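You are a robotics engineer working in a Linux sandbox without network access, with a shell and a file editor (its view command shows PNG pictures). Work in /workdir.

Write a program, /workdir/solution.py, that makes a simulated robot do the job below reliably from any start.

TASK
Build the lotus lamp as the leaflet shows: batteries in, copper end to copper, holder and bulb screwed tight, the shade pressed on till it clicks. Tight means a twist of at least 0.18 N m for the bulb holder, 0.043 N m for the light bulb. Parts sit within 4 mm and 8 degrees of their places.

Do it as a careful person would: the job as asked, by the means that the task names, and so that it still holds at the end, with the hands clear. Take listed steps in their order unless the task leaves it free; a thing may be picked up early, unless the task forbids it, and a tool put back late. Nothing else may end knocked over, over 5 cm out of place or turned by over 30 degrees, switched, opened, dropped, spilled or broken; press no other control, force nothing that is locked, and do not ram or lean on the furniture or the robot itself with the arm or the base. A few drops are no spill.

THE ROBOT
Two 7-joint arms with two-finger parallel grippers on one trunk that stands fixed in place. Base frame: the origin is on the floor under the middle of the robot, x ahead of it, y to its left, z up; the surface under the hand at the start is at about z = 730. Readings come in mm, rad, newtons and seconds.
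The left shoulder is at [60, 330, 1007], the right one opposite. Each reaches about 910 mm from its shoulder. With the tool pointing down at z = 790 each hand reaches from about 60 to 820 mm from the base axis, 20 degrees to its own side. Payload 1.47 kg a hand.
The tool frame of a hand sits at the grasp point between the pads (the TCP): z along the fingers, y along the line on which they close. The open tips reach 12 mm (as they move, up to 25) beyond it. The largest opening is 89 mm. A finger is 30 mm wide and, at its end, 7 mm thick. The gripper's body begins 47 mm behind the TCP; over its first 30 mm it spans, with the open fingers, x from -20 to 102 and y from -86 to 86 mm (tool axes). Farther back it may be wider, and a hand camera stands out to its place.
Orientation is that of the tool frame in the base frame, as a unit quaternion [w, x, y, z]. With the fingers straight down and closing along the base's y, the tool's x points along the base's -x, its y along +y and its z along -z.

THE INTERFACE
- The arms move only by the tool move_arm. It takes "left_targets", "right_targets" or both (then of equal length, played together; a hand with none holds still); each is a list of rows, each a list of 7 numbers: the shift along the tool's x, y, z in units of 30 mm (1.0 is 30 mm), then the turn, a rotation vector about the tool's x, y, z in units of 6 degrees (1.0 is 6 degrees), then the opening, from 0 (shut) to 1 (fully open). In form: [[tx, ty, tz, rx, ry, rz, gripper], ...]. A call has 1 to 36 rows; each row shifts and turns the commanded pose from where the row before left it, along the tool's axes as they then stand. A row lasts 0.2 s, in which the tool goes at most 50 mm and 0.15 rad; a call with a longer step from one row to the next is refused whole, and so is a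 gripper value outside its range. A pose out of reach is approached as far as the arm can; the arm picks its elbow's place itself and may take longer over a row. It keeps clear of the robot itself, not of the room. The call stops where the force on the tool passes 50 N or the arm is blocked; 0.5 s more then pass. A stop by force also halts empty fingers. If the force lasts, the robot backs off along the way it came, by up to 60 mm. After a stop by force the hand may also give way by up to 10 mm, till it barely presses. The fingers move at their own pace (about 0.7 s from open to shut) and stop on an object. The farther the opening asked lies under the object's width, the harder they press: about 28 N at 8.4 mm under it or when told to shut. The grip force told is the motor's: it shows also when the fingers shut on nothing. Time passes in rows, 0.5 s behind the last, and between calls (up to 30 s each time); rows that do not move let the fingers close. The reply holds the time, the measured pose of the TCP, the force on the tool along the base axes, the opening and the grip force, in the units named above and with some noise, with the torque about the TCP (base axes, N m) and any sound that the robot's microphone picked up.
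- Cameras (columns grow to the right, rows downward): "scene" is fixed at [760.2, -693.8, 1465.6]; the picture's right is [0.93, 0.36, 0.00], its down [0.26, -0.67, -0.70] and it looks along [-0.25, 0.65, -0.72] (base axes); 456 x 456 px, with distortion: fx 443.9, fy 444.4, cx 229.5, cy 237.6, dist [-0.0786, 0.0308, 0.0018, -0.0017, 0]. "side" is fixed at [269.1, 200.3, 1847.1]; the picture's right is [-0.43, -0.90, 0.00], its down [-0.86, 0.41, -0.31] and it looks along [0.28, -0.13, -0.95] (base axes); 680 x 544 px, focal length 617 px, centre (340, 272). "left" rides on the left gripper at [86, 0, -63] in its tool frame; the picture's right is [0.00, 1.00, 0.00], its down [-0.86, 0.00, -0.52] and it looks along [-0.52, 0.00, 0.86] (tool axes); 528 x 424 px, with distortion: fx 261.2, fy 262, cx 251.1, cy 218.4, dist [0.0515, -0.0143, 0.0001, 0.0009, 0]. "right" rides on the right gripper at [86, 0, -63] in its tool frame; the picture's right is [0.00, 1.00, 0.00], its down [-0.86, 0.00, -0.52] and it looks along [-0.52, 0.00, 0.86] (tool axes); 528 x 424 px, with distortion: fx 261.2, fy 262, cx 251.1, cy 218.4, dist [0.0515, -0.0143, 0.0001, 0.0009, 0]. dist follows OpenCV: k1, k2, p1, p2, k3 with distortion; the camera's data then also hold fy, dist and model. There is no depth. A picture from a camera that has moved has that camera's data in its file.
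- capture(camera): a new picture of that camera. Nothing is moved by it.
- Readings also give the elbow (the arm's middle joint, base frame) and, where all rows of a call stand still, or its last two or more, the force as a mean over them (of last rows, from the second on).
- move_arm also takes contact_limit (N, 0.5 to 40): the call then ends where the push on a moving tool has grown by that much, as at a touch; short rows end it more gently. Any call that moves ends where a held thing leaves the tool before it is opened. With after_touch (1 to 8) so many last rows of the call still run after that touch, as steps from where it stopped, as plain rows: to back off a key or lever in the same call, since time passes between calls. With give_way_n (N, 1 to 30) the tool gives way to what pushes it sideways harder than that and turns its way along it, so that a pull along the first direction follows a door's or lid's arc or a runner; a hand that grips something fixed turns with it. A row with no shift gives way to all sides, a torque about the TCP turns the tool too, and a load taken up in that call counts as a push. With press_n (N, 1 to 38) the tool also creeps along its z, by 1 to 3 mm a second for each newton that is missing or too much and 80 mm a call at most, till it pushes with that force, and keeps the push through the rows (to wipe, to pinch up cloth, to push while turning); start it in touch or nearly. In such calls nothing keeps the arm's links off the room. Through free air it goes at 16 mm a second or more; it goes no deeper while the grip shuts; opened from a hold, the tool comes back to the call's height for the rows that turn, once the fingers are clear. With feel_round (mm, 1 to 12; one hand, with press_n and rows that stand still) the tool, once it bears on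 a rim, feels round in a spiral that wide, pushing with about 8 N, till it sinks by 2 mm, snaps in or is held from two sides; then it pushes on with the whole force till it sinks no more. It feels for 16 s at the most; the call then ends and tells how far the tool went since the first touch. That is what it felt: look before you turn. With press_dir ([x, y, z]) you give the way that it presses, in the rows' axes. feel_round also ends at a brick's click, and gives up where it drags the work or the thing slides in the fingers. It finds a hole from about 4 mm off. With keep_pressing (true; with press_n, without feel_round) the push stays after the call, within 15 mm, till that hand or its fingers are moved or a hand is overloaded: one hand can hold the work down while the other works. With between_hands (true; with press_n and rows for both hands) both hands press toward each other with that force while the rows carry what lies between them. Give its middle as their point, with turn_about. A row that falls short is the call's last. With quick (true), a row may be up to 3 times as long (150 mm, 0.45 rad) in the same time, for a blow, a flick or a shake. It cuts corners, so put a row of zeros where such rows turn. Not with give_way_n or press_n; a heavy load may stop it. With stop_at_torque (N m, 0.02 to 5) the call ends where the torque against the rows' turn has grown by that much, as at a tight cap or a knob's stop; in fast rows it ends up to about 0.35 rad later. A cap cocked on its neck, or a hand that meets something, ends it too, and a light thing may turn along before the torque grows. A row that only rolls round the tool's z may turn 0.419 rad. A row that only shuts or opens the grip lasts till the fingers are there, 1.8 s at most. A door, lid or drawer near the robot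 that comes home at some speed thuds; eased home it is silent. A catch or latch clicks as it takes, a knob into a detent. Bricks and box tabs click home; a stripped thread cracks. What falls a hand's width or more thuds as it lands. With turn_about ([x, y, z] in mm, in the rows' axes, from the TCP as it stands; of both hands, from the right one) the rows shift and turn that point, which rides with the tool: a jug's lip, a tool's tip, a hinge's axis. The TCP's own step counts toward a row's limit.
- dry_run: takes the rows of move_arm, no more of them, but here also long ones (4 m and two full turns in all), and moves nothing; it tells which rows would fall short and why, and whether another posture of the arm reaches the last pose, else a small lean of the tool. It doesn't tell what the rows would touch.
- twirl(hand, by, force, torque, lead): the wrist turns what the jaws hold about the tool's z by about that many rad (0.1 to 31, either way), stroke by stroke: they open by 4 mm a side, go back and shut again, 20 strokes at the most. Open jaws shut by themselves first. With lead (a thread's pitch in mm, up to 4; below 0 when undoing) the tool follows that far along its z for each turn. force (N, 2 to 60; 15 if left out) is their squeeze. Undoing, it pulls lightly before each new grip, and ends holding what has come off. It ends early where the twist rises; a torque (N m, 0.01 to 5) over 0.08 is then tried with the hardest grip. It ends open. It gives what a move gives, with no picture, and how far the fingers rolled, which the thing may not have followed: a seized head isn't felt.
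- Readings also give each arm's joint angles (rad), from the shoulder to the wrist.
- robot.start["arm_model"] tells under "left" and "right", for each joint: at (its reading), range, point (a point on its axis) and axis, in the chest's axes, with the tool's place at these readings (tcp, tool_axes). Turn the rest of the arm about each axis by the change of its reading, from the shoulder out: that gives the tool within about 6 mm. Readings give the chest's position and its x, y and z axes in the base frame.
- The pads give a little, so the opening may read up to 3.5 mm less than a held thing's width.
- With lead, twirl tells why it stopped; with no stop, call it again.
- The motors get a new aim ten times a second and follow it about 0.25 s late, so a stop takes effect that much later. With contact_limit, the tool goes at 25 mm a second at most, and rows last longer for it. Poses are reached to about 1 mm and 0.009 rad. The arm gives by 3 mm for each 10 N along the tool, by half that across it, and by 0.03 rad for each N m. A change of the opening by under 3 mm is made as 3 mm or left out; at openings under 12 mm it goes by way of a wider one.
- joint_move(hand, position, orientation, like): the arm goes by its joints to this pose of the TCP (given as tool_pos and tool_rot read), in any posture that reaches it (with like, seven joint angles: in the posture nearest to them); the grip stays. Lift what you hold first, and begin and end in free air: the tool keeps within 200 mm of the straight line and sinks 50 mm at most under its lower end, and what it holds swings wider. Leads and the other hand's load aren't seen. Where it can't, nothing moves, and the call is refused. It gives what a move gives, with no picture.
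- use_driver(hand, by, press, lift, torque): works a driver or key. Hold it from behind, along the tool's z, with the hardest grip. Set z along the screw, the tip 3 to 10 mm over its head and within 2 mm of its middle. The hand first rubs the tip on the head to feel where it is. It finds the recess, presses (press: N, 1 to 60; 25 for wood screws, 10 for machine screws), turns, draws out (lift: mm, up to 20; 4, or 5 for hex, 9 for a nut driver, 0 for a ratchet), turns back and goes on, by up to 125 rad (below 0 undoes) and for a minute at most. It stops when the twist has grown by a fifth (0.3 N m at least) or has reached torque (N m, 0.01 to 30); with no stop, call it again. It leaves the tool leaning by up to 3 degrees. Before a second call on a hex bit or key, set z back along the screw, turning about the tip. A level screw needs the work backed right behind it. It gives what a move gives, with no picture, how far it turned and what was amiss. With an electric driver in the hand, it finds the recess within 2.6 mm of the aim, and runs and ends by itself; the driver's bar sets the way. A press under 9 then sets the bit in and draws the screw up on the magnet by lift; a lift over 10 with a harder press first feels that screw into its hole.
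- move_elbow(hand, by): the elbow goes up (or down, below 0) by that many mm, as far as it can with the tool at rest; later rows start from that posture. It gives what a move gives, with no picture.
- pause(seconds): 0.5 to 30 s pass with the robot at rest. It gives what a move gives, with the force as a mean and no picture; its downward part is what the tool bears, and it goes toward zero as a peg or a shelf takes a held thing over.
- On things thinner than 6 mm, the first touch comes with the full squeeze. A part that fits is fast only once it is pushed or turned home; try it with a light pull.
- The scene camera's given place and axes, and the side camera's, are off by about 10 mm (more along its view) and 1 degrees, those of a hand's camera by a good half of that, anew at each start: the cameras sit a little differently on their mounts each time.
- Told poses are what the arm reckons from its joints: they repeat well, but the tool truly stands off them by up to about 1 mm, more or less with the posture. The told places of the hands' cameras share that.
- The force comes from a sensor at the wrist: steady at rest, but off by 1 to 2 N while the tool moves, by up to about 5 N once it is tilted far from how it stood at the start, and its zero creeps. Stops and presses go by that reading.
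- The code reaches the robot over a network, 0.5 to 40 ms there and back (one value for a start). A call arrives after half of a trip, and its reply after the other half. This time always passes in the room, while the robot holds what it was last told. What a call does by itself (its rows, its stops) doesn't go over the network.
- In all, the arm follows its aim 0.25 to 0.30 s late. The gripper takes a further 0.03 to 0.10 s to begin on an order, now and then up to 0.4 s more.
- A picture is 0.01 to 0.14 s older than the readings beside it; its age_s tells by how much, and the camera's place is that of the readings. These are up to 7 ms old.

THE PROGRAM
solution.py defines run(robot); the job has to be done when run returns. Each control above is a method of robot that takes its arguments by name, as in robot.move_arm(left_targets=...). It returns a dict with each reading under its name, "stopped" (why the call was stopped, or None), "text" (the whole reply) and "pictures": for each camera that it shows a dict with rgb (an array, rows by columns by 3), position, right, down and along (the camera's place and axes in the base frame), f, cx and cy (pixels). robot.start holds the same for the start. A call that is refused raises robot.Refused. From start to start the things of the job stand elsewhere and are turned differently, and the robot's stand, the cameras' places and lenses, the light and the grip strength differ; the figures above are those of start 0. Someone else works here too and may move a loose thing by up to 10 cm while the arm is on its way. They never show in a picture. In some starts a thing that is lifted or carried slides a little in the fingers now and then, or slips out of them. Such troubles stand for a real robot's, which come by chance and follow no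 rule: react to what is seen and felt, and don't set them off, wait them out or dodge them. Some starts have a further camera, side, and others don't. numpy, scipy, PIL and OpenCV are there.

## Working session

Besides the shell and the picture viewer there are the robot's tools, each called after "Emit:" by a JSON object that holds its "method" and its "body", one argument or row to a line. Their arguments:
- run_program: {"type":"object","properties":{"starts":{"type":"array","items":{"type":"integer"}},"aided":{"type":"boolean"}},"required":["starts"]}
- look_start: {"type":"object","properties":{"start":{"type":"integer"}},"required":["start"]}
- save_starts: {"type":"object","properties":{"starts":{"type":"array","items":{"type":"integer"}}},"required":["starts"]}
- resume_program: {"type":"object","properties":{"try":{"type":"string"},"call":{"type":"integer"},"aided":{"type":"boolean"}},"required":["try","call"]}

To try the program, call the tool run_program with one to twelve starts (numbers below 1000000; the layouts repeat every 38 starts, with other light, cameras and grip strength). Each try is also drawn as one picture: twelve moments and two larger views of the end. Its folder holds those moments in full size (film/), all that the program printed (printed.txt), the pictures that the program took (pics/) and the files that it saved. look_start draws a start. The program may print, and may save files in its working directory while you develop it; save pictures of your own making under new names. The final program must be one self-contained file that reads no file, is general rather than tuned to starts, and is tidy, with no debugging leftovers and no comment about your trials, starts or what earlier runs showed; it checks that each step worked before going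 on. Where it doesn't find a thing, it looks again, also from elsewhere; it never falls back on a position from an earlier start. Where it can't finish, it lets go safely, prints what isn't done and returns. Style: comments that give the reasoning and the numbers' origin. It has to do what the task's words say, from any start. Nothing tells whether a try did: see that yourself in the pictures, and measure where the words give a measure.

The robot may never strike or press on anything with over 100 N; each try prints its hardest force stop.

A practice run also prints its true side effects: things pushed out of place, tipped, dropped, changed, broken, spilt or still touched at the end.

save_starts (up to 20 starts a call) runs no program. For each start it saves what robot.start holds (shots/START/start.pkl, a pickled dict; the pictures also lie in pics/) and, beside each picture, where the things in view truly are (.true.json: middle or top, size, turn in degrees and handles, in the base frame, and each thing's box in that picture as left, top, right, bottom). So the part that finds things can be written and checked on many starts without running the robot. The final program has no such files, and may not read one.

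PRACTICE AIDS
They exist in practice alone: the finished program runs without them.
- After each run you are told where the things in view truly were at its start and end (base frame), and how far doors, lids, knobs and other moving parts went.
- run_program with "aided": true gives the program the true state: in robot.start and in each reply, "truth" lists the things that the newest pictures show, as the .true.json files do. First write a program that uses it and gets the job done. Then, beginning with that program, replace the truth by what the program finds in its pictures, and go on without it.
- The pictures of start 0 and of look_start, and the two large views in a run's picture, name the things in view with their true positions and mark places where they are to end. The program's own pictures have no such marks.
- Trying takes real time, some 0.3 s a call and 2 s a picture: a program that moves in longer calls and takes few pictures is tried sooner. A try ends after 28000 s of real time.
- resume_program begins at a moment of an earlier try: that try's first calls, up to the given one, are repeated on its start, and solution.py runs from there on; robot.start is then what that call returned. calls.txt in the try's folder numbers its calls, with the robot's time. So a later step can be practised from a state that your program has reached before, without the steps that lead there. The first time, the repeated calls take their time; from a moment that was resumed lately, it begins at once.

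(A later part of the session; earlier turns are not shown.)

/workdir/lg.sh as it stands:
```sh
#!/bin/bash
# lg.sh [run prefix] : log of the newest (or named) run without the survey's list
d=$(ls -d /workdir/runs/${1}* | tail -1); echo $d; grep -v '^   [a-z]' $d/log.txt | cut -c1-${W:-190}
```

```bash
cd /workdir && ./lg.sh
```

```text
/workdir/runs/033_start0
== the foot cover at 14 mm at 212 s, call 141, real 167
    lamp 0.86 [431.98  77.96 730.  ] -46.7 [0.3 0.4]
    skew [ 0.67 -0.17 -0.98]
    inspect 0.8 [ 619.06 -357.51  755.76] [ 0. -0.  1.] [-0.34 -0.53  0.38]
    cost 21.0
    grasp right [ 622.21 -352.18  791.79] [-0.32 -0.55 -0.77] 62 in part [ 3.13  5.42 56.02] [-0.32 -0.56 -0.77]
    last look 0.7 [ 0.18  0.05 -0.37]
    gap 23.1 27.8 [0.  0.1 0.5]
    lamp 0.84 [432.02  78.01 730.  ] -46.5 [0.05 0.05]
    in hand 0.68 [-0.33  0.75  0.69] [ 0.12  0.11 -0.01] 23.1
    going to 216.0 False 215.5 [-0.1 -0.2 -0.1]
    going to 13.0 False 13.4 [-1.  -1.2  3. ]
    lamp 0.77 [432.06  77.63 730.  ] -46.7 [ 0.08 -0.34]
    down to 13.4 beside [-0.61  0.5 ]
    SEAT foot cover 0.65 [ 0.15  0.33 -0.53] [ 0.04 -0.44 -0.01]
== the stem sleeve at 54 mm at 260 s, call 178, real 220
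    inspect 0.97 [ 600.78 -263.07  743.09] [-0. -0. -1.] [-0.35 -0.1   0.28]
    cost 20.9
    grasp right [ 604.7  -267.64  766.33] [-0.41  0.49 -0.77] -57 in part [ 3.87 -4.61 31.24] [-0.41  0.49 -0.77]
    last look 0.94 [-0.07  0.1   0.5 ]
    gap 17.5 27.7 [0.2 0.1 0.6]
    lamp 0.75 [432.04  78.88 730.  ] -46.7 [0.06 0.92]
    in hand 0.72 [ 2.26  0.01 -0.65] [-0.07  5.95  0.24] 17.5
    going to 216.0 False 216.4 [ 0.8 -1.7  0.4]
    going to 53.0 True 148.6 [ 1.  -3.1 -0.3]
    FELT 68.4 [  0.    0.2 -80.2]  [ 0.1 -5.   2.1]
    going to 53.0 False 54.0 [ 0.1 -4.8  2.9]
    lamp 0.72 [432.04  79.03 730.  ] -46.7 [0.06 1.07]
    down to 54.0 beside [ 0.96 -0.74]
    SEAT stem sleeve 0.69 [0.23 0.21 0.66] [-0.03  0.02  0.  ]
== the leaf pair at 70 mm at 313 s, call 207, real 299
    inspect 0.94 [ 667.33 -179.31  741.37] [ 0. -0.  1.] [-0.2  -0.64  0.64]
    other arm 40.07500966357421 131.61238946749432
    cost 40.1
    grasp right [ 667.35 -179.38  763.27] [-0.  0. -1.] -2 in part [ 0.   0.  27.9] [-0. -0. -1.]
    last look 0.89 [ 0.15 -0.06  0.18]
    gap 22.1 28.3 [ 0.1 -0.2  0.9]
    lamp 0.72 [431.98  79.13 730.  ] -46.7 [0.01 1.16]
    in hand 0.83 [-0.58  0.58  0.69] [-0.13 -0.19  0.32] 22.1
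    going to 216.0 False 215.7 [-0.2  0.1  0. ]
    going to 165.0 False 165.4 [-0.4  0.7 -0.3]
    lamp 0.67 [432.1   79.24 730.  ] -46.7 [0.12 1.27]
    down to 165.4 beside [-0.36 -0.41]
    HEARD heard: thud
    SEAT leaf pair 0.82 [ 0.06  0.78 -0.34] [ 0.05 -0.22 -5.32]
    grasp right [434.51  70.85 831.72] [-0.16  0.62 -0.77] -122 in part [-7.9  -0.97 32.04] [ 0.64  0.08 -0.77]
    last look 0.8 [-0.57 -0.29  0.06]
    gap 21.4 27.7 [-1.6 -1.7  0.7]
    SEAT leaf pair 0.81 [-0.28  0.21  0.05] [ 0.05  0.04 -4.1 ]
    grasp right [434.13  70.64 832.08] [-0.18  0.62 -0.77] -121 in part [-7.9  -0.97 32.04] [ 0.64  0.08 -0.77]
    last look 0.79 [-0.11 -0.64 -0.24]
    gap 21.4 27.7 [-1.2  0.1  0.9]
    SEAT leaf pair 0.81 [-0.19  0.27  0.15] [ 0.07 -0.06 -0.58]
== the stem sleeve at 82 mm at 391 s, call 258, real 399
    inspect 0.97 [ 452.14 -219.38  743.75] [-0.01 -0.   -1.  ] [-0.19 -0.5   0.87]
    cost 19.7
    grasp right [ 457.85 -217.27  766.78] [-0.61 -0.22 -0.76] 4 in part [ 5.54  2.02 31.08] [-0.6  -0.22 -0.77]
    last look 0.93 [-0.02  0.05  0.12]
    gap 17.5 27.9 [0.1 0.2 0.6]
    lamp 0.79 [432.27  78.86 730.  ] -46.8 [0.29 0.89]
    in hand 0.75 [ 1.68  0.01 -0.6 ] [-0.13  6.11  0.37] 17.5
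    going to 216.0 False 215.3 [ 0.3 -0.9  0.2]
    going to 81.0 True 159.1 [-0.3 -3.1  0.8]
    FELT 81.7 [ -1.8  -4.4 -77.2] and): it sank and bears again, or is held from two side [ 0.5 -0.8  0.7]
    lamp 0.76 [430.88  75.99 730.  ] -47.6 [-1.09 -1.98]
    down to 81.7 beside [-0.1  -1.76]
    SEAT stem sleeve 0.73 [0.11 0.02 1.31] [-0.04 -0.01  0.  ]
== the leaf pair at 98 mm at 445 s, call 286, real 484
    inspect 0.94 [657.04 -90.73 740.95] [0.18 0.04 0.98] [ 0.04 -0.52  1.4 ]
    other arm 35.40262228479099 56.60225419023316
    cost 35.4
    grasp right [661.05 -89.93 762.47] [-0.18 -0.04 -0.98] 1 in part [ 0.  -0.  27.9] [ 0. -0. -1.]
    last look 0.92 [ 0.05 -0.11  0.3 ]
    gap 22.1 27.8 [-0.2  0.   0.8]
    lamp 0.77 [430.98  75.35 730.  ] -48.3 [ 0.09 -0.64]
    in hand 0.87 [-0.46  0.1   0.78] [ 0.58  0.2  -0.29] 22.1
    going to 216.0 True 226.5 [-0.9 -0.8 -0.4]
    FELT 152.8 [ -0.2  -0.8 -73.7] and): it sank and bears again, or is held from two side [-0.9 -1.1  1.2]
    lamp 0.75 [431.09  75.63 730.  ] -47.9 [ 0.2  -0.36]
    down to 152.8 beside [-0.18 -0.84]
    SEAT leaf pair 0.78 [ 0.43 -0.91 -0.04] [ 0.5   0.67 -1.34]
== the stem sleeve at 110 mm at 480 s, call 313, real 534
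    inspect 0.91 [606.6  -17.45 737.83] [ 0.04 -1.   -0.01] [ 0.31 -0.43  1.29]
    cost 9.0
    grasp right [606.57 -12.09 756.44] [-0.01  0.01 -1.  ] 62 in part [18.28 -3.22 13.5 ] [-0.98  0.17 -0.  ]
    last look 0.84 [0.22 0.04 0.22]
    gap 16.8 28.1 [ 0.2 -0.3  1.6]
    lamp 0.79 [431.08  75.39 730.  ] -48.3 [ 0.2 -0.6]
    in hand 0.84 [1.08 0.32 0.26] [-0.19  1.2   0.12] 16.5
    going to 216.0 False 216.5 [-1.7 -1.5  0.5]
    going to 115.0 True 210.0 [-1.9 -2.2  1. ]
    FELT 129.8 [ -0.8  -0.6 -80.1]  [-0.7 -0.3  0. ]
    going to 115.0 False 115.0 [ 0.  -0.2 -0.1]
    lamp 0.77 [431.41  75.68 730.  ] -48.1 [ 0.53 -0.3 ]
    down to 115.0 beside [-0.51 -0.46]
    SEAT stem sleeve 0.76 [0.17 0.13 0.66] [-0.13  0.14  0.  ]
== the calyx at 126 mm at 519 s, call 342, real 603
    lamp 0.78 [431.67  73.49 730.  ] -47.9 [ 0.79 -2.49]
    skew [-0.97  2.25 -1.36]
    inspect 0.94 [471.27 346.61 742.84] [ 0. -0.  1.] [-0.31 -0.65 -1.58]
    cost 22.7
    grasp left [471.35 346.56 767.61] [-0.  0. -1.] -3 in part [-0.    0.   31.77] [-0. -0. -1.]
    last look 0.91 [-0.26 -0.01  0.13]
    gap 26.1 28.0 [-0.5 -0.1  0.3]
    lamp 0.85 [431.53  73.54 730.  ] -47.8 [-0.14  0.05]
    in hand 0.86 [-0.66  0.77  1.09] [ 0.41 -0.2   0.62] 26.1
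    going to 216.0 True 227.2 [0.1 0.  0.2]
    FELT 150.1 [ -0.9   0.1 -77.1] nd): it sank and bears again, or is held from two sides [0.1 0.1 0.3]
    lamp 0.82 [431.8   73.53 730.  ] -47.9 [0.13 0.03]
    down to 150.1 beside [-1.08  0.14]
    SEAT calyx 0.81 [ 0.24 -0.95  0.72] [-0.04 -0.05 -0.4 ]
== the large petal tier at 140 mm at 568 s, call 379, real 668
    inspect 0.91 [660.01 480.65 744.14] [-0.  0.  1.] [-0.35 -0.01 -0.9 ]
    cost 17.1
    grasp left [659.9  480.69 770.04] [ 0. -0. -1.] 3 in part [ 0.   0.  33.9] [-0.  0. -1.]
    last look 0.9 [-0.14  0.12  0.21]
    gap 21.4 28.4 [-0.4  0.   0.3]
    lamp 0.84 [431.64  73.55 730.  ] -47.6 [-0.03  0.06]
    in hand 0.77 [-0.85  0.42  0.88] [-0.28 -0.35 -0.  ] 21.4
    going to 216.0 True 228.2 [0.2 0.1 0.2]
    FELT 148.2 [ -3.2   1.5 -80. ]  [-0.3  0.5  1.5]
    lamp 0.83 [431.82  73.5  730.  ] -47.7 [0.15 0.01]
    down to 148.2 beside [-2.36  0.67]
    SEAT large petal tier 0.79 [-1.25 -1.22 -1.49] [0.47 0.07 1.2 ]
== the spacer at 156 mm at 607 s, call 406, real 751
    inspect 0.88 [378.19 260.54 740.62] [-0.03 -0.   -1.  ] [ 0.47  1.31 -0.48]
    cost 6.3
    grasp left [378.8  260.63 762.71] [-0.03 -0.   -1.  ] 2 in part [ 0.   0.  26.6] [ 0.  0. -1.]
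    last look 0.92 [-1.05 -2.05 -0.91]
    gap 18.2 27.8 [-0.4 -0.1  0.7]
    lamp 0.8 [431.54  73.24 730.  ] -47.5 [-0.13 -0.25]
    in hand 0.82 [-0.45  0.14  1.22] [-0.08  1.58  0.06] 18.2
    going to 216.0 True 226.7 [0.2 0.2 0.3]
    FELT 155.0 [ -1.4   0.1 -71.7] nd): it sank and bears again, or is held from two sides [0.3 0.2 0.6]
    lamp 0.77 [431.58  73.45 730.  ] -47.4 [-0.09 -0.04]
    down to 155.0 beside [-0.84  0.89]
    SEAT spacer 0.7 [-0.24 -0.54  0.11] [0.18 0.07 0.  ]
== the medium petal tier at 165 mm at 648 s, call 433, real 843
    inspect 0.8 [593.75 255.36 743.68] [-0.01 -0.    1.  ] [-0.84 -0.82 -1.12]
    cost 7.1
    grasp left [593.59 255.26 770.08] [ 0.01  0.   -1.  ] -1 in part [ 0.  -0.  34.4] [ 0.  0. -1.]
    last look 0.85 [-0.13  0.02 -0.19]
    touched 1.3
    then 0.5 [-0.3 -0.2  0.9]
    gap 20.5 27.2 [-0.3 -0.2  0. ]
    lamp 0.79 [431.66  73.31 730.  ] -47.5 [-0.01 -0.18]
    in hand 0.7 [-0.13  0.44  0.63] [ 0.01 -0.8  -1.14] 20.5
    going to 216.0 True 227.2 [-0.2  0.1  0. ]
    FELT 164.4 [ -0.7  -0.1 -62.8] nd): it sank and bears again, or is held from two sides [-0.2 -0.1  1.4]
    lamp 0.77 [431.73  73.46 730.  ] -47.5 [ 0.06 -0.03]
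    down to 164.4 beside [-0.68  0.47]
    SEAT medium petal tier 0.73 [-0.91 -0.96 -0.57] [ 0.32 -0.28  1.65]
== the spacer at 181 mm at 685 s, call 462, real 937
    inspect 0.88 [509.92 540.23 740.52] [0.02 0.01 1.  ] [-0.23 -0.31 -1.89]
    cost 2.6
    grasp left [510.27 540.38 762.48] [-0.02 -0.01 -1.  ] 1 in part [ 0.   -0.   26.46] [ 0.  0. -1.]
    last look 0.89 [-0.08  0.11  0.05]
    gap 16.8 27.7 [-0.1 -0.1  0.3]
    lamp 0.79 [431.71  73.57 730.  ] -47.4 [0.04 0.08]
    in hand 0.83 [-0.55  0.08  0.45] [-0.07  1.04  0.04] 16.8
    going to 216.0 True 228.1 [-0.3  0.  -0.1]
    FELT 180.3 [ -1.3   0.  -47.8] nd): it sank and bears again, or is held from two sides [-0.3 -0.6  1.2]
    lamp 0.77 [431.84  73.54 730.  ] -47.6 [0.17 0.05]
    down to 180.3 beside [-1.39  0.54]
    SEAT spacer 0.58 [-0.53 -0.77  0.05] [0.21 0.06 0.  ]
== the small petal tier at 190 mm at 720 s, call 489, real 1012
    inspect 0.76 [369.94 473.12 744.22] [-0.   -0.01  1.  ] [-0.44 -0.16 -0.88]
    cost 12.7
    grasp left [369.81 472.88 771.62] [ 0.    0.01 -1.  ] -4 in part [ 0.  -0.  35.4] [-0. -0. -1.]
    last look 0.79 [-0.07 -0.   -0.08]
    touched 4.1
    then 1.8 [-0.3  0.   0.3]
    gap 21.1 27.9 [-0.4 -0.1  0.1]
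    lamp 0.77 [431.8   73.42 730.  ] -47.4 [ 0.13 -0.07]
    in hand 0.54 [-2.55  0.21  1.95] [-0.13  1.1  -1.16] 21.1
    going to 216.0 True 229.3 [ 0.3 -0.1 -0.3]
    FELT 191.0 [ -0.6  -0.7 -38.4] nd): it sank and bears again, or is held from two sides [-0.5 -0.3  1.3]
    going to 189.0 False 190.9 [-1.2 -0.3  4.1]
    going to 189.0 False 190.8 [-2.8  0.2  7.9]
    lamp 0.77 [431.95  73.41 730.  ] -47.5 [ 0.28 -0.08]
    down to 190.8 beside [-0.17 -1.47]
    SEAT small petal tier 0.64 [-0.22 -1.54 -0.38] [-0.42 -0.38  1.43]
== the stamen crown at 206 mm at 762 s, call 520, real 1133
    inspect 0.86 [461.22 266.35 739.34] [-0.04 -0.03  1.  ] [-0.41 -0.29 -2.79]
    cost 7.7
    grasp left [464.7  268.3  761.39] [ 0.04  0.03 -1.  ] 39 in part [ 4.33  2.5  26.85] [ 0. -0. -1.]
    last look 0.89 [-0.44 -0.24 -0.22]
    gap 42.2 28.2 [-0.2  0.1  0. ]
    lamp 0.76 [431.76  73.36 730.  ] -47.5 [ 0.09 -0.13]
    in hand 0.82 [-1.1   0.48  2.33] [-0.14 -2.9  -0.2 ] 42.2
    going to 216.0 True 228.0 [-0.2  0.3  0.4]
    FELT 208.2 [ -0.2   0.2 -19.8] nd): it sank and bears again, or is held from two sides [ 0.4 -0.1  1.4]
    lamp 0.76 [431.89  73.55 730.  ] -47.3 [0.22 0.06]
    down to 208.2 beside [-0.9   0.39]
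    SEAT stamen crown 0.76 [-0.9  -0.99 -0.17] [ 0.33 -0.03 -0.01]
== the bulb holder at 216 mm at 798 s, call 547, real 1221
      dry: 7 right hand would fall short: row 6, 7 (row 6: the arm would meet the other arm; short by 14.0 mm and 0.07 rad; no clear posture reaches the last pose from here; it does with the
      dry: 8 right hand would fall short: row 7, 8 (row 7: the arm would meet the other arm; short by 14.0 mm and 0.07 rad; no clear posture reaches the last pose from here; it does with the
      dry: 8 right hand would fall short: row 6, 7, 8 (row 6: the arm would meet the other arm; short by 13.0 mm and 0.07 rad; no clear posture reaches the last pose from here; it does with 
    NO ROUTE right [ 354.12  105.56 1051.17] [-84.68  -8.19 107.89 104.51  38.39  72.59 -32.2 ]
      dry: 11 right hand would fall short: row 10, 11 (row 10: the arm would meet the other arm; short by 42.0 mm and 0.105 rad; no clear posture reaches the last pose from here; it does wit
      dry: 12 right hand would fall short: row 11, 12 (row 11: the arm would meet the other arm; short by 42.0 mm and 0.105 rad; no clear posture reaches the last pose from here; it does wit
      dry: 12 right hand would fall short: row 10, 11, 12 (row 10: the arm would meet the other arm; short by 37.0 mm and 0.087 rad; no clear posture reaches the last pose from here; it does
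    NO ROUTE right [ 354.12  105.56 1051.17] [ -7.79 -26.3   -0.17 122.38  -0.11  83.71   0.  ]
!! TROUBLE the right hand cannot get there ['put_on:1589', 'bring:1597', 'fetch:1267', 'take_over:1222', 'measure_lamp:1208', 'look_at:1202', 'travel:1184']
== the bulb holder at 216 mm at 814 s, call 560, real 1234
    lamp 0.68 [431.6   74.52 730.  ] -48.1 [-0.07  1.03]
  stand [431.6   74.52 730.  ] -48 -> [431.6   74.52 730.  ] -48
    lamp 0.64 [431.2   74.84 730.  ] -47.2 [-0.4   0.33]
    skew [ 0.4   1.51 -0.18]
    inspect 0.8 [538.28 -84.26 751.59] [0. 0. 1.] [ 0.43 -0.35 -0.71]
    cost 0.1
    grasp right [538.28 -84.19 767.52] [-0. -0. -1.] 3 in part [ 0.   -0.   32.44] [ 0. -0. -1.]
    last look 0.84 [-0.22 -0.07  0.58]
    gap 31.7 28.0 [-0.9 -0.2  1. ]
    lamp 0.72 [431.25  74.91 730.  ] -47.5 [0.06 0.07]
    in hand 0.69 [0.38 0.61 0.78] [ 0.25 -1.19  0.13] 31.7
    going to 216.0 True 220.3 [-0.3  0.2  0.4]
    going to 215.0 True 220.3 [-0.2  0.3  0.6]
    going to 215.0 True 220.3 [-0.1  0.1  0.3]
    lamp 0.73 [431.23  74.69 730.  ] -47.8 [ 0.03 -0.16]
    down to 220.3 beside [-0.77  0.43]
    SEAT bulb holder 0.75 [-0.05  0.18 -0.7 ] [-0.96 -0.93 -0.03]
== tightening the bulb holder at 907 s, call 635, real 1356
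    lamp 0.69 [431.04  74.62 730.  ] -47.8 [-0.16 -0.22]
    twirl [429.9  75.  980.1] fingers rolled: 16.581 | strokes: 7
    twirl [430.1  75.2 979.1] fingers rolled: 8.639 | strokes: 6 | stopped: the twist at the wrist rose to the torque asked for
    twirl [430.1  75.2 979.1] fingers rolled: 8.639 | strokes: 6 | stopped: the twist at the wrist rose to the torque asked for
    SEAT bulb holder 0.72 [-0.59 -0.66  0.18] [-0.72  0.52  0.01]
== the light bulb at 236 mm at 1027 s, call 644, real 1766
    inspect 0.86 [ 459.18 -306.74  746.26] [ 0.97 -0.25  0.08] [-0.39 -0.7   0.94]
    cost 7.4
    grasp right [ 463.98 -306.38  764.76] [ 0.05 -0.1  -0.99] -18 in part [-13.9   11.67  28.5 ] [ 0.77 -0.64 -0.  ]
    last look 0.87 [ 0.21 -0.14  0.26]
    gap 22.1 28.2 [-1.  -0.4  0.4]
    lamp 0.73 [430.51  74.2  730.  ] -50.6 [-0.68 -0.64]
    in hand 0.82 [ 1.11  0.54 -0.15] [-0.03 -2.37 -0.03] 22.1
    going to 237 True 242.3 [-0.1  2.8  0.8]
    going to 234 True 242.2 [-0.4  0.6  0.8]
    going to 234 True 242.2 [-0.3  2.2  0.5]
    lamp 0.71 [430.44  74.19 730.  ] -50.6 [-0.07 -0.01]
    down to 242.2 beside [-0.85  0.93]
    SEAT light bulb 0.7 [-0.12  0.02  0.32] [ 0.04  0.06 -0.  ]
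== tightening the light bulb at 1059 s, call 672, real 1818
    lamp 0.7 [430.43  74.09 730.  ] -50.6 [-0.08 -0.11]
    twirl [ 429.8   75.2 1014.2] fingers rolled: 7.4 | strokes: 4
    twirl [ 429.2   74.5 1011.5] fingers rolled: 4.922 | strokes: 5 | stopped: the twist at the wrist rose to the torque asked for
    twirl [ 429.2   74.5 1011.5] fingers rolled: 4.922 | strokes: 5 | stopped: the twist at the wrist rose to the torque asked for
    SEAT light bulb 0.69 [-0.28  0.67 -0.06] [ 0.28  0.15 -0.01]
== the shade at 236 mm at 1132 s, call 681, real 2017
    inspect 0.86 [ 341.64 -368.7   752.15] [-0.57 -0.8  -0.16] [-5.16 -7.52 -0.83]
    cost 15.8
    grasp right [ 345.59 -371.77  765.62] [-0.2   0.33 -0.92] -116 in part [10.91  9.15 29.5 ] [-0.77 -0.64 -0.  ]
    last look 0.87 [-0.53  0.08 -0.17]
    gap 43.9 28.0 [-0.6 -0.3  0.3]
    lamp 0.73 [430.4   74.07 730.  ] -50.8 [-0.11 -0.14]
    in hand 0.91 [1.01 0.91 0.86] [ 0.34  0.4  -0.07] 43.9
    going to 237 False 237.7 [-0.8  1.3  0.5]
    going to 234 True 237.2 [-0.8  1.4  0.9]
    going to 234 False 237.0 [-2.8 -0.7  6.6]
    lamp 0.71 [430.61  74.18 730.  ] -50.7 [ 0.1  -0.02]
    down to 237.0 beside [-0.26  0.46]
    SEAT shade 0.81 [-0.11  0.27 -4.28] [-0.11  0.4   0.01]
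== pressing the shade home at 1173 s, call 710, real 2068
    lamp 0.72 [430.66  73.96 730.  ] -50.7 [ 0.15 -0.25]
    press 1052.0 [-1.2 -0.3  2. ] 
    press 1051.5 [-1.  -0.3  3.6] 
    press 1051.3 [-1.1 -1.   5.6] 
    press 1051.2 [-1.5 -0.4  7. ] 
    press 1051.0 [-1.7 -1.1  8.6] 
    press 1051.0 [-1.7 -1.1 10.3] 
    press 1050.9 [-1.9 -1.9 13.5] 
    press 1050.8 [-1.9 -2.2 15. ] 
    press 1050.7 [-1.3 -2.2 16.9] 
    press 1050.2 [-0.6 -2.1 18.2] 
    press 1050.1 [-0.7 -2.  20.2] 
    HEARD heard: snap
    press 1049.5 [-1.2 -3.2 21. ] heard: snap
!! TROUBLE the right hand did not arrive (stopped in row 4 (right hand): the held thing left the tool; the commanded pose is now the measured one) ['press_shade:1758', 'move:235']
== pressing the shade home at 1194 s, call 727, real 2149
    lamp 0.72 [430.98  74.   730.  ] -50.6 [ 0.46 -0.2 ]
  stand [430.98  74.   730.  ] -51 -> [430.98  74.   730.  ] -51
    lamp 0.79 [430.89  73.3  730.  ] -50.3 [-0.09 -0.7 ]
    skew [-0.35  1.99 -0.94]
    lamp 0.79 [430.79  73.26 730.  ] -50.1 [-0.1  -0.04]
    press 1051.4 [1.8 0.4 2.4] 
    press 1051.3 [0.2 0.7 4.7] 
    press 1051.2 [-0.4  1.1  6.5] 
    press 1051.1 [-1.6  1.9  9.6] 
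    press 1051.0 [-2.2  2.4 11.5] 
    press 1050.7 [-1.4  2.2 12.6] 
    press 1050.6 [-2.5  1.4 14.1] 
    press 1050.6 [-3.   1.6 16. ] 
    press 1050.5 [-4.1  2.5 19.1] 
    press 1050.4 [-3.2  3.1 20.4] 
    press 1050.4 [-5.2  3.3 22.6] 
    press 1050.4 [-4.4  3.7 24.1] 
    press 1050.3 [-5.2  4.6 27.2] 
    press 1050.3 [-5.8  5.  28.9] 
    press 1050.2 [-6.2  5.1 30.4] 
    SEAT shade 0.87 [1.18 0.18 0.57] [ 0.98 -1.71  0.04]
!! TROUBLE the shade has not clicked ['press_shade:1761']
end 1282 s, call 798, real 2306
```

```bash
cd /workdir && ls && wc -l src/*.py && cat src/j_job.py
```

```text
__pycache__
ba.py
build.sh
crops.py
dev
fit0.py
geo.py
lay.py
leaf.py
leaf2.py
learn.py
lg.sh
mont.py
off.py
ortho.py
pics
res.py
runs
shots
solution.py
src
st.py
start0
sub.py
t1.py
t10.py
t11.py
t12.py
t13.py
t14.py
t15.py
t2.py
t20.py
t21.py
t22.py
t23.py
t24.py
t3.py
t4.py
t5.py
t6.py
t7.py
t8.py
t9.py
tab.py
tmp
tru.py
v.png
v1.png
v2.png
zoomg.py
   83 src/a_base.py
  217 src/b_arm.py
  105 src/c_view.py
  162 src/d_fit.py
   82 src/dbg.py
   91 src/e_parts.py
  191 src/f_map.py
  109 src/g_lamp.py
  131 src/h_plan.py
  295 src/i_bench.py
  406 src/j_job.py
 1872 total

# ---------------------------------------------------------------- the steps of the job

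class Job(Bench):
    def steps(self):
        """The leaflet's steps in their order, each as its name, a method and that method's arguments."""
        steps = [("the first battery", self.insert_battery, 1), ("the second battery", self.insert_battery, -1)]
        for kind, seat, yaw in STACK:
            steps.append((f"the {kind.name} at {seat} mm", self.put_on, kind, seat, yaw))
            # The torques asked lie 40 % over those that count as tight; the pitches were measured.
            if kind is HOLDER:
                steps.append(("tightening the bulb holder", self.tighten, kind, seat, 1.25, 0.25))
            if kind is BULB:
                steps.append(("tightening the light bulb", self.tighten, kind, seat, 2.8, 0.06))
        return steps + [("pressing the shade home", self.press_shade)]

    # ---- the lamp's place

    def best_stand(self):
        """A place for the lamp on the bare table that both hands reach from above, and a turn for the batteries."""
        grid, here = self.map.grid, self.lamp.frame[:3, 3]
        parts = self.map.distances(self.map.footprint(np.vstack([thing.cloud for thing in self.loose] + [grid[0, :1]])))
        reach = np.max([arm.distance(grid) for arm in self.arms], axis=0)
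        # Straight down and above the stem, a hand reaches 660 mm; beside the lamp it needs 170 mm to work.
        cost = 0.4 * np.maximum(reach - 560, 0) + 5 * np.maximum(reach - 645, 0) + 0.3 * np.maximum(170 - parts, 0)
        cost += 0.5 * np.maximum(430 - grid[..., 0], 0)
        for space, least in ((parts, 72), (self.map.distances(self.map.boards), 64),
                             (self.map.distances(~self.map.table), 85)):
            cost += 20 * np.maximum(least - space, 0)
        flat = self.lamp.frame[2, 3] < TABLE + 1
        spot = here
        if not flat or cost[self.map.cells(here)] > cost.min() + 15:
            # It is carried just above the boards, so its way must not lead nearer to a part than it stands.
            least = min(64, parts[self.map.cells(here)] - 3)
            spots = grid.reshape(-1, 3)[np.argsort(cost, axis=None)[:6000]]
            spot = next((s for s in spots if parts[self.map.cells(np.linspace(here, s, 40))].min() > least), here)
        yaw = bearing(self.lamp.frame[:3, 0])
        if self.lamp.count(BATTERY) < 2:
            # With the cradles across the right arm's line, that hand can lean along them from either end.
            off = wrap(self.arms[1].heading(spot) + 90 - yaw, 180)
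            yaw += off if abs(off) > 20 or spot is not here else 0
        return pose([*spot[:2], TABLE], turn(UP * yaw))

    def stand_lamp(self):
        """Moves the lamp to its best place, if it is not there, by its stem or else by the bulb holder."""
        goal = self.best_stand()
        say("  stand", self.lamp.frame[:3, 3], round(bearing(self.lamp.frame[:3, 0])), "->", goal[:3, 3], round(bearing(goal[:3, 0])))  # DBG
        if np.allclose(goal, self.lamp.frame, atol=0.05, rtol=0):
            return
        arm = self.nearest(self.lamp.frame[:3, 3])
        self.measure_lamp(arm)
        goal = self.best_stand()
        handle = next((part for part in self.lamp.parts if part.kind is HOLDER), self.lamp.parts[1])
        rest = np.vstack([part.cloud for part in self.lamp.parts if part is not handle])
        room = self.room(arm, lamp=carry(self.lamp.frame, rest))
        for _, hand, width in room.grasps(arm, Thing(handle.kind, self.lamp.frame @ handle.frame)):
            end = goal @ inverse(self.lamp.frame) @ hand
            if abs(hand[:3, 1] @ self.lamp.frame[:3, 2]) < 0.02 and arm.strain(end) < 5:
                break
        else:
            raise Trouble("there is no way to grip the lamp")
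        say("    grasp", arm.side, hand[:3, 3], hand[:3, 2], round(arm.roll(hand)), round(arm.roll(end)))  # DBG
        self.travel(arm, arm.drawn_in(shifted(hand, UP * 45)), width + 20, [hand, end])
        if arm.touch(hand, 4):
            raise Trouble("the fingers met something above the lamp")
        arm.fingers(0)
        say("    gap", arm.gap)  # DBG
        if abs(arm.gap - width) > 4:
            raise Trouble("the fingers did not close on the lamp")
        try:
            # The arm sags 4 mm under the lamp's 12 N, which leaves 4 mm above the boards.
            arm.move(shifted(hand, UP * 14), step=5, free=False)
            say("    lifted", arm.force, arm.pose[:3, 3])  # DBG
            arm.move(shifted(end, UP * 14), step=8, free=False)
        finally:
            arm.touch(shifted(arm.command, UP * (end[2, 3] - arm.command[2, 3])), 16, 2)
            self.lamp.frame = arm.command @ inverse(end) @ goal
            self.lamp.frame = pose([*self.lamp.frame[:2, 3], TABLE], turn(UP * bearing(self.lamp.frame[:3, 0])))
            self.let_go(arm, 20)
            self.rise(arm)

    # ---- batteries

    def cradle_poses(self, arm, part, seat):
        """Hand poses that lay a battery, sitting so in the tool, in its seat: (tipped, level), or None.

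        The hand is rolled about the battery, as little as it takes to keep 3.5 mm from the stem.
        """
        room, boxes, axis = self.room(arm), gripper_boxes(14), seat[:3, 2]
        stem, across = carry(self.lamp.frame, STEM.cloud), np.cross(axis, UP)
        flat_end = carry(seat, -25 * UP)
        tip = pose(flat_end, turn(9 * across)) @ pose(-flat_end)
        hands = [seat @ pose(rot=turn(UP * spin)) @ inverse(part) for spin in range(0, 360, 3)]
        hands = [hand for hand in hands if hand[2, 2] < 0 and abs(hand[2, 1]) < 0.4]
        for hand in sorted(hands, key=lambda hand: abs(hand[2, 1])):
            both = [shifted(tip @ hand, UP * 8), shifted(hand, UP * 3)]
            easy = arm.strain(hand) < 15 and arm.stretch(shifted(hand, UP * 25 - 40 * unit(hand[:3, 2] * [1, 1, 0]))) < 636
            if easy and all(box_distance(each, boxes, stem) > 3.5 and room.headroom(each, boxes) > 0
                            and room.clearance(arm, each, boxes[6:]) > 5 for each in both):
                return tip @ hand, hand
        return None

    def insert_battery(self, side):
        arm = self.nearest(self.lamp.frame[:3, 3])
        if self.placed is None:
            copper = self.lamp.copper_end(side, self.measure_lamp(arm))
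            seat = pose([0, side * CRADLE, 21], turn([0, 90 * copper, 0]))
            arm = self.fetch(BATTERY, lambda arm, part: self.cradle_poses(arm, part, self.lamp.frame @ seat))
            self.make_way(arm, self.lamp.frame[:3, 3])
            if not any(self.lay_battery(arm, seat) for _ in range(4)):
                raise Trouble("the battery does not go into its cradle")
            self.let_go(arm, 4.5)
            self.placed = seat
            self.back_from_cradle(arm)
        seat = self.placed
        views = self.look_at(arm, carry(self.lamp.frame, seat[:3, 3]), 240)
        self.lamp.locate(views)
        frame, score = best_fit(BATTERY, self.lamp.frame @ seat, views, 0.6)
        off, self.placed = inverse(self.lamp.frame @ seat) @ frame, None
        say("    SEAT battery", round(score, 2), off[:3, 3], off[:3, 2])  # DBG
        draw(BATTERY.shape, frame, views, "seat")  # DBG
        if score < 0.4:
            raise Trouble("the battery is not in its cradle")
        if np.linalg.norm(off[:3, 3]) > 3.5 or abs(off[2, 2]) < np.cos(np.radians(6)):
            self.loose.insert(0, Thing(BATTERY, frame))
            raise Askew("the battery does not lie flat in its cradle")
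        self.lamp.add(BATTERY, seat)

    @staticmethod
    def back_from_cradle(arm):
        """Draws the hand out past the stem; only then may it swerve toward the shoulder."""
        back = -unit(arm.command[:3, 2] * [1, 1, 0])
        arm.move(shifted(arm.command, UP * 18), shifted(arm.command, UP * 22 + back * 28),
                 arm.drawn_in(shifted(arm.command, UP * 45 + back * 95)), step=15)

    def lay_battery(self, arm, seat):
        """The plates leave only 1.6 mm of play, so the flat end goes in first and feels its way to its plate."""
        part = self.held[1]

        def poses():
            found = self.cradle_poses(arm, part.frame, self.lamp.frame @ seat)
            if found is None:
                raise Trouble("the hand cannot reach the cradle with the battery")
            return found

        # The hand comes from behind, where the camera sees the foot past the fingers: first from above the stem.
        for behind, above in ((95, 235), (40, 25)):
            hand = poses()[1]
            back = -unit(hand[:3, 2] * [1, 1, 0])
            if above > 100:
                self.travel(arm, arm.drawn_in(shifted(hand, back * behind + UP * above)))
            else:
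                self.travel(arm, arm.drawn_in(shifted(hand, back * 100 + UP * 50)), then=[hand])
                arm.move(shifted(hand, back * behind + UP * above), step=30)
            view = arm.look()
            self.check_grip([view])
            view.hide(self.carried().cloud)
            moved = self.lamp.locate([view])
            draw(self.lamp, self.lamp.frame, [view], "foot")  # DBG
            if moved > 15:
                return False
        tipped, hand = poses()
        plate = -(self.lamp.frame @ seat)[:3, 2]
        arm.move(shifted(tipped, UP * 20 - plate * 4), step=15)
        if arm.touch(shifted(tipped, UP * 8 - plate * 4), 5, 2):
            say("    stopped above the cradle", arm.pose[:3, 3] - tipped[:3, 3])  # DBG
        met = arm.touch(shifted(arm.command, plate * 6.5), 4, 0.8)
        along = plate * ((arm.pose - tipped)[:3, 3] @ plate - 0.7)
        say("    slid", met, (arm.pose - tipped)[:3, 3] @ plate, arm.force)  # DBG
        arm.move(shifted(hand, along + UP * 8), step=2, free=False)
        arm.touch(shifted(hand, along - UP), 6, 1.5)
        high = (arm.pose - hand)[2, 3]
        say("    lowered", round(high, 1), arm.force, "roll", round(np.degrees(np.arcsin(hand[2, 1]))))  # DBG
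        if high > 4.5:
            self.back_from_cradle(arm)
        return high <= 4.5

    # ---- the parts on the stem

    @staticmethod
    def rim(kind):
        """The height at which a part's underside meets what it goes onto: the holder's neck or the stem's top."""
        return 249 if kind in (BULB, SHADE) else STEM_TOP

    def placing(self, arm, kind, part, seat, yaw):
        """The part's frame on the lamp, in that of its equal turns which is best for the hand, or None."""
        room, boxes = self.room(arm), gripper_boxes(kind.grips[0][0] + 4)
        watcher = hand_cloud(self.post(self.other(arm)))
        options = []
        for spin in np.arange(0, 360, kind.period or 10):
            target = pose(UP * seat, turn(UP * (90 + yaw + spin)))
            hand = self.lamp.frame @ target @ inverse(part)
            high = shifted(hand, UP * (self.lamp.top + 15 - seat))
            # With the camera's side toward the watcher, the watcher sees the part between the fingers.
            cost = arm.strain(high) + abs(wrap(split(hand[:3, :3])[1] + 90 * arm.sign)) / 15
            options.append((cost + 2 * (40 - box_distance(high, boxes, watcher)), hand, target))
        for cost, hand, target in sorted(options, key=lambda option: option[0])[:6]:
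            entered = shifted(hand, UP * max(0, self.rim(kind) - 7 - seat - 6 * (kind is SHADE)))
            if cost < 60 and box_distance(entered, boxes, self.lamp.cloud) > 0.5:
                return target
        return None

    def put_on(self, kind, seat, yaw):
        if self.placed is None:
            arm, self.placed = self.bring(kind, seat, yaw)
            self.rise(arm)
        self.check_seat(kind, self.placed)

    def bring(self, kind, seat, yaw):
        """Fetches a part and lets it go on the lamp; returns the arm and the frame that the part should have."""
        # An upright hand meets the stem's top with the part at 170. What slides on from there may turn as it lands.
        fall = max(0, 170 - seat) / (2.5 if kind.period else 4)
        arm = self.fetch(kind, lambda arm, part: self.placing(arm, kind, part, seat, yaw) is not None, fall)
        part = self.held[1]
        for _ in range(5):
            target = self.placing(arm, kind, part.frame, seat, yaw)
            if target is None:
                raise Trouble(f"the hand cannot reach the lamp with the {kind.name}")
            # It rises to the lamp's height well beside it, in case the lamp has been moved.
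            hover = shifted(self.lamp.frame @ target @ inverse(part.frame), UP * (self.lamp.top + 15 - seat))
            self.travel(arm, arm.drawn_in(shifted(hover, -130 * level(90 * -arm.sign * 0.75))), then=[hover])
            self.to_post(self.other(arm))
            arm.move(hover)
            views = [self.watch(), arm.look()]
            if self.find_lamp_past(views[0]) < 15:
                self.check_grip(views)
                if self.thread(arm, target):
                    break
        else:
            raise Trouble(f"the {kind.name} does not go onto the lamp")
        self.let_go(arm, 4.5 if kind is CROWN else 8)
        return arm, target

    def find_lamp_past(self, view):
        """Follows the lamp in the watcher's picture, past the carried part; tells how far it has moved."""
        clear = view.clear.copy()
        if self.held:
            view.hide(self.carried().cloud)
        moved = self.lamp.locate([view], 1.5)
        draw(self.lamp, self.lamp.frame, [view], "watch")  # DBG
        view.clear = clear
        return moved

    def thread(self, arm, target):
        """Lowers the carried part onto the lamp as far as the hand can follow; true if it is on."""
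        part, seat = self.held[1], target[2, 3]
        hand, rim = self.lamp.frame @ target @ inverse(part.frame), self.rim(part.kind)

        def height():
            return self.carried().frame[2, 3] - self.lamp.frame[2, 3]

        boxes, lowest = gripper_boxes(arm.gap + (4.5 if part.kind is CROWN else 8)), rim - 7
        while lowest > seat - 1 and box_distance(shifted(hand, UP * (lowest - 2 - seat)), boxes, self.lamp.cloud) > 0:
            lowest -= 2
        arm.move(shifted(hand, UP * (np.flatnonzero(self.lamp.girth).max() + 5 - seat)), step=15)
        free = arm.force
        for goal in (max(lowest, rim - 12), lowest, lowest):
            if height() < goal + 1.5:
                continue
            stopped = arm.touch(shifted(arm.command, UP * (goal - height())), 7, 5)
            say("    going to", goal, stopped, round(height(), 1), arm.force - free)  # DBG
            if stopped and height() > seat + 2.5 + 6 * (part.kind in (HOLDER, BULB, SHADE)):
                before = arm.pose  # DBG
                arm.press(8, feel_round=3.5)
                say("    FELT", round(height(), 1), (arm.pose - before)[:3, 3], arm.stopped[25:80], arm.force - free)  # DBG
            if height() > rim - 3.5:
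                break
            # Hand and lamp together give about 0.3 mm for each newton sideways; that much is taken off.
            arm.command = shifted(arm.command, 0.3 * (arm.force - free) * [1, 1, 0])
        # Only if the lamp still stands under the part has the way down been the stem's.
        self.find_lamp_past(self.watch())
        beside = np.linalg.norm((self.carried().frame - self.lamp.frame)[:2, 3])
        say("    down to", round(height(), 1), "beside", (self.carried().frame - self.lamp.frame)[:2, 3])  # DBG
        if height() < rim - 3.5 and beside < 6:
            return True
        self.rise(arm)
        return False

    def measure_part(self, kind, target):
        """How a part on the lamp stands, in the lamp's frame, its agreement with both hands' pictures, and these."""
        self.take_over(self.worker or self.nearest(self.lamp.frame[:3, 3]))
        views = [self.watch(), self.worker.look()]
        score, frame = 0.0, self.lamp.frame @ target
        guesses = [frame @ pose(rot=turn(UP * by)) for by in np.arange(0, kind.period or 1, 12)]
        guesses += [shifted(frame, UP * by) for by in np.arange(8, STEM_TOP - target[2, 3], 8)]
        for guess in guesses:
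            guess = fit(kind.shape, guess, views, 5.0, (1, 1, 4, 2, 2, 10))
            agreed = agreement(kind.shape, guess, views)
            if agreed > score + 0.08:
                score, frame = agreed, guess
            if score > (0.6 if kind.period else 0.45):
                break
        draw(kind.shape, frame, views, "seat")  # DBG
        frame = inverse(self.lamp.frame) @ frame
        say("    SEAT", kind.name, round(score, 2), (frame - target)[:3, 3], turn_vector(frame[:3, :3] @ target[:3, :3].T))  # DBG
        return frame, score, views

    def check_seat(self, kind, target):
        """Accepts the part within half of the 4 mm and 8 degrees allowed; else it is set right."""
        loose = 5.5 * (kind in (HOLDER, BULB, SHADE))       # these stand higher till they are screwed or pressed
        for tries_left in (2, 1, 0):
            frame, score, views = self.measure_part(kind, shifted(target, UP * loose))
            if score < 0.35:
                self.placed = None
                raise Trouble(f"the {kind.name} is not on the lamp")
            high = frame[2, 3] - target[2, 3] - loose
            turned_by = wrap(bearing(frame[:3, 0]) - bearing(target[:3, 0]), kind.period) if kind.period else 0
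            if high < 2.5 + loose / 2 and abs(turned_by) < (4 if tries_left else 7):
                self.placed = None
                return self.lamp.add(kind, target @ pose(rot=turn(UP * turned_by)))
            if tries_left:
                self.set_right(Thing(kind, self.lamp.frame @ frame), views, high, turned_by)
        raise Trouble(f"the {kind.name} does not sit as it should")

    def set_right(self, thing, views, high, turned_by):
        """Takes a part where it sits on the stem, turns it back and lowers it."""
        arm, axis = self.worker, pose(self.lamp.frame[:3, 3])
        change = shifted(axis, -UP * high) @ pose(rot=turn(-UP * turned_by)) @ inverse(axis)
        grasp = self.plan_grasp(arm, thing, lambda arm, part: arm.strain(change @ thing.frame @ inverse(part)) < 20)
        if grasp is None:
            self.take_over(self.other(arm))
            raise Askew(f"the {arm.side} hand cannot grip the {thing.kind.name} on the lamp")
        self.grip(arm, thing, views, *grasp[1:])
        end = change @ arm.command
        arm.move(shifted(end, UP * (high + 1)), step=3, free=False)
        arm.touch(end, 7)
        self.let_go(arm)
        self.rise(arm)

    def over_lamp(self, height, gap):
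        """Brings the working hand, pointing down, above the lamp; returns its pose at that height of the TCP."""
        self.take_over(self.worker or self.nearest(self.lamp.frame[:3, 3]))
        arm = self.worker
        for _ in range(3):
            hand = pose(carry(self.lamp.frame, UP * height), tool(arm.heading(self.lamp.frame[:3, 3])))
            above = shifted(hand, UP * (self.lamp.top + 45 - height))
            self.to_post(self.other(arm))
            self.travel(arm, above, gap, [hand])
            if self.find_lamp_past(self.watch()) < 2:
                return hand
        raise Trouble("the lamp does not stand still")

    def tighten(self, kind, seat, pitch, torque):
        width, low, _ = kind.grips[0]
        hand = self.over_lamp(seat + 5.5 + low + fingertip(width), width + 12)
        arm = self.worker
        if arm.touch(hand, 4):
            raise Trouble(f"the fingers met the {kind.name}")
        # The thread is about 5.5 mm long; three calls turn it 1.8 times that far.
        tight = False
        for _ in range(3):
            tight = tight or arm.twirl(by=0.6 * 2 * np.pi * 5.5 / pitch, force=15, torque=torque, lead=pitch)
            say("    twirl", arm.pose[:3, 3], arm.text)  # DBG
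        self.rise(arm)
        frame = self.measure_part(kind, pose(UP * seat))[0]
        if not tight or frame[2, 3] > seat + 2.5:
            raise Trouble(f"the {kind.name} is not screwed home")

    def press_shade(self):
        """Pushes on the shade's tip, which the nearly shut fingers straddle, till it snaps in."""
        top = STACK[-1][1] + SHADE.height
        hand = self.over_lamp(top + 12, 12)
        arm = self.worker
        arm.heard = ""
        arm.touch(hand, 4)
        # The arm gives 0.3 mm for each newton, so the push grows in steps of 4 N, to 47 N at most.
        start = arm.command
        for depth in np.arange(1.3, 20, 1.3):
            arm.run([shifted(start, -UP * depth)] * 2)
            say("    press", arm.pose[2, 3], arm.force, arm.heard)  # DBG
            if arm.heard or arm.stopped or arm.force[2] > 44:
                break
        arm.lose_track()
        arm.move(shifted(arm.command, UP * 50), step=15)
        self.measure_part(SHADE, pose(UP * STACK[-1][1]))  # DBG
        if "snap" not in arm.heard and "click" not in arm.heard:
            raise Trouble("the shade has not clicked")


def run(robot):
    job = Job(robot)
    steps, fresh, failures = job.steps(), False, 0
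    steps, fresh = resume(job, steps)  # DBG
    while steps and failures < 5:
        name, step, *arguments = steps[0]
        say("==", name, "at", clock())  # DBG
        try:
            if not fresh:
                job.clear_hands()
                job.survey()
                job.stand_lamp()
                fresh = True
            snap(job, name, len(steps))  # DBG
            step(*arguments)
            steps, failures = steps[1:], 0
        except (Trouble, robot.Refused) as trouble:
            print(f"At {name}: {trouble}.")
            say("!! TROUBLE", trouble, where())  # DBG
            snap(job, "TROUBLE " + str(trouble))  # DBG
            if enough(): return  # DBG
            fresh, failures = isinstance(trouble, Askew), failures + 1
    try:
        job.clear_hands()
    except (Trouble, robot.Refused) as trouble:
        print(f"At the end: {trouble}.")
    print("Not done: " + ", ".join(step[0] for step in steps) + "." if steps else "The lamp is built.")
```

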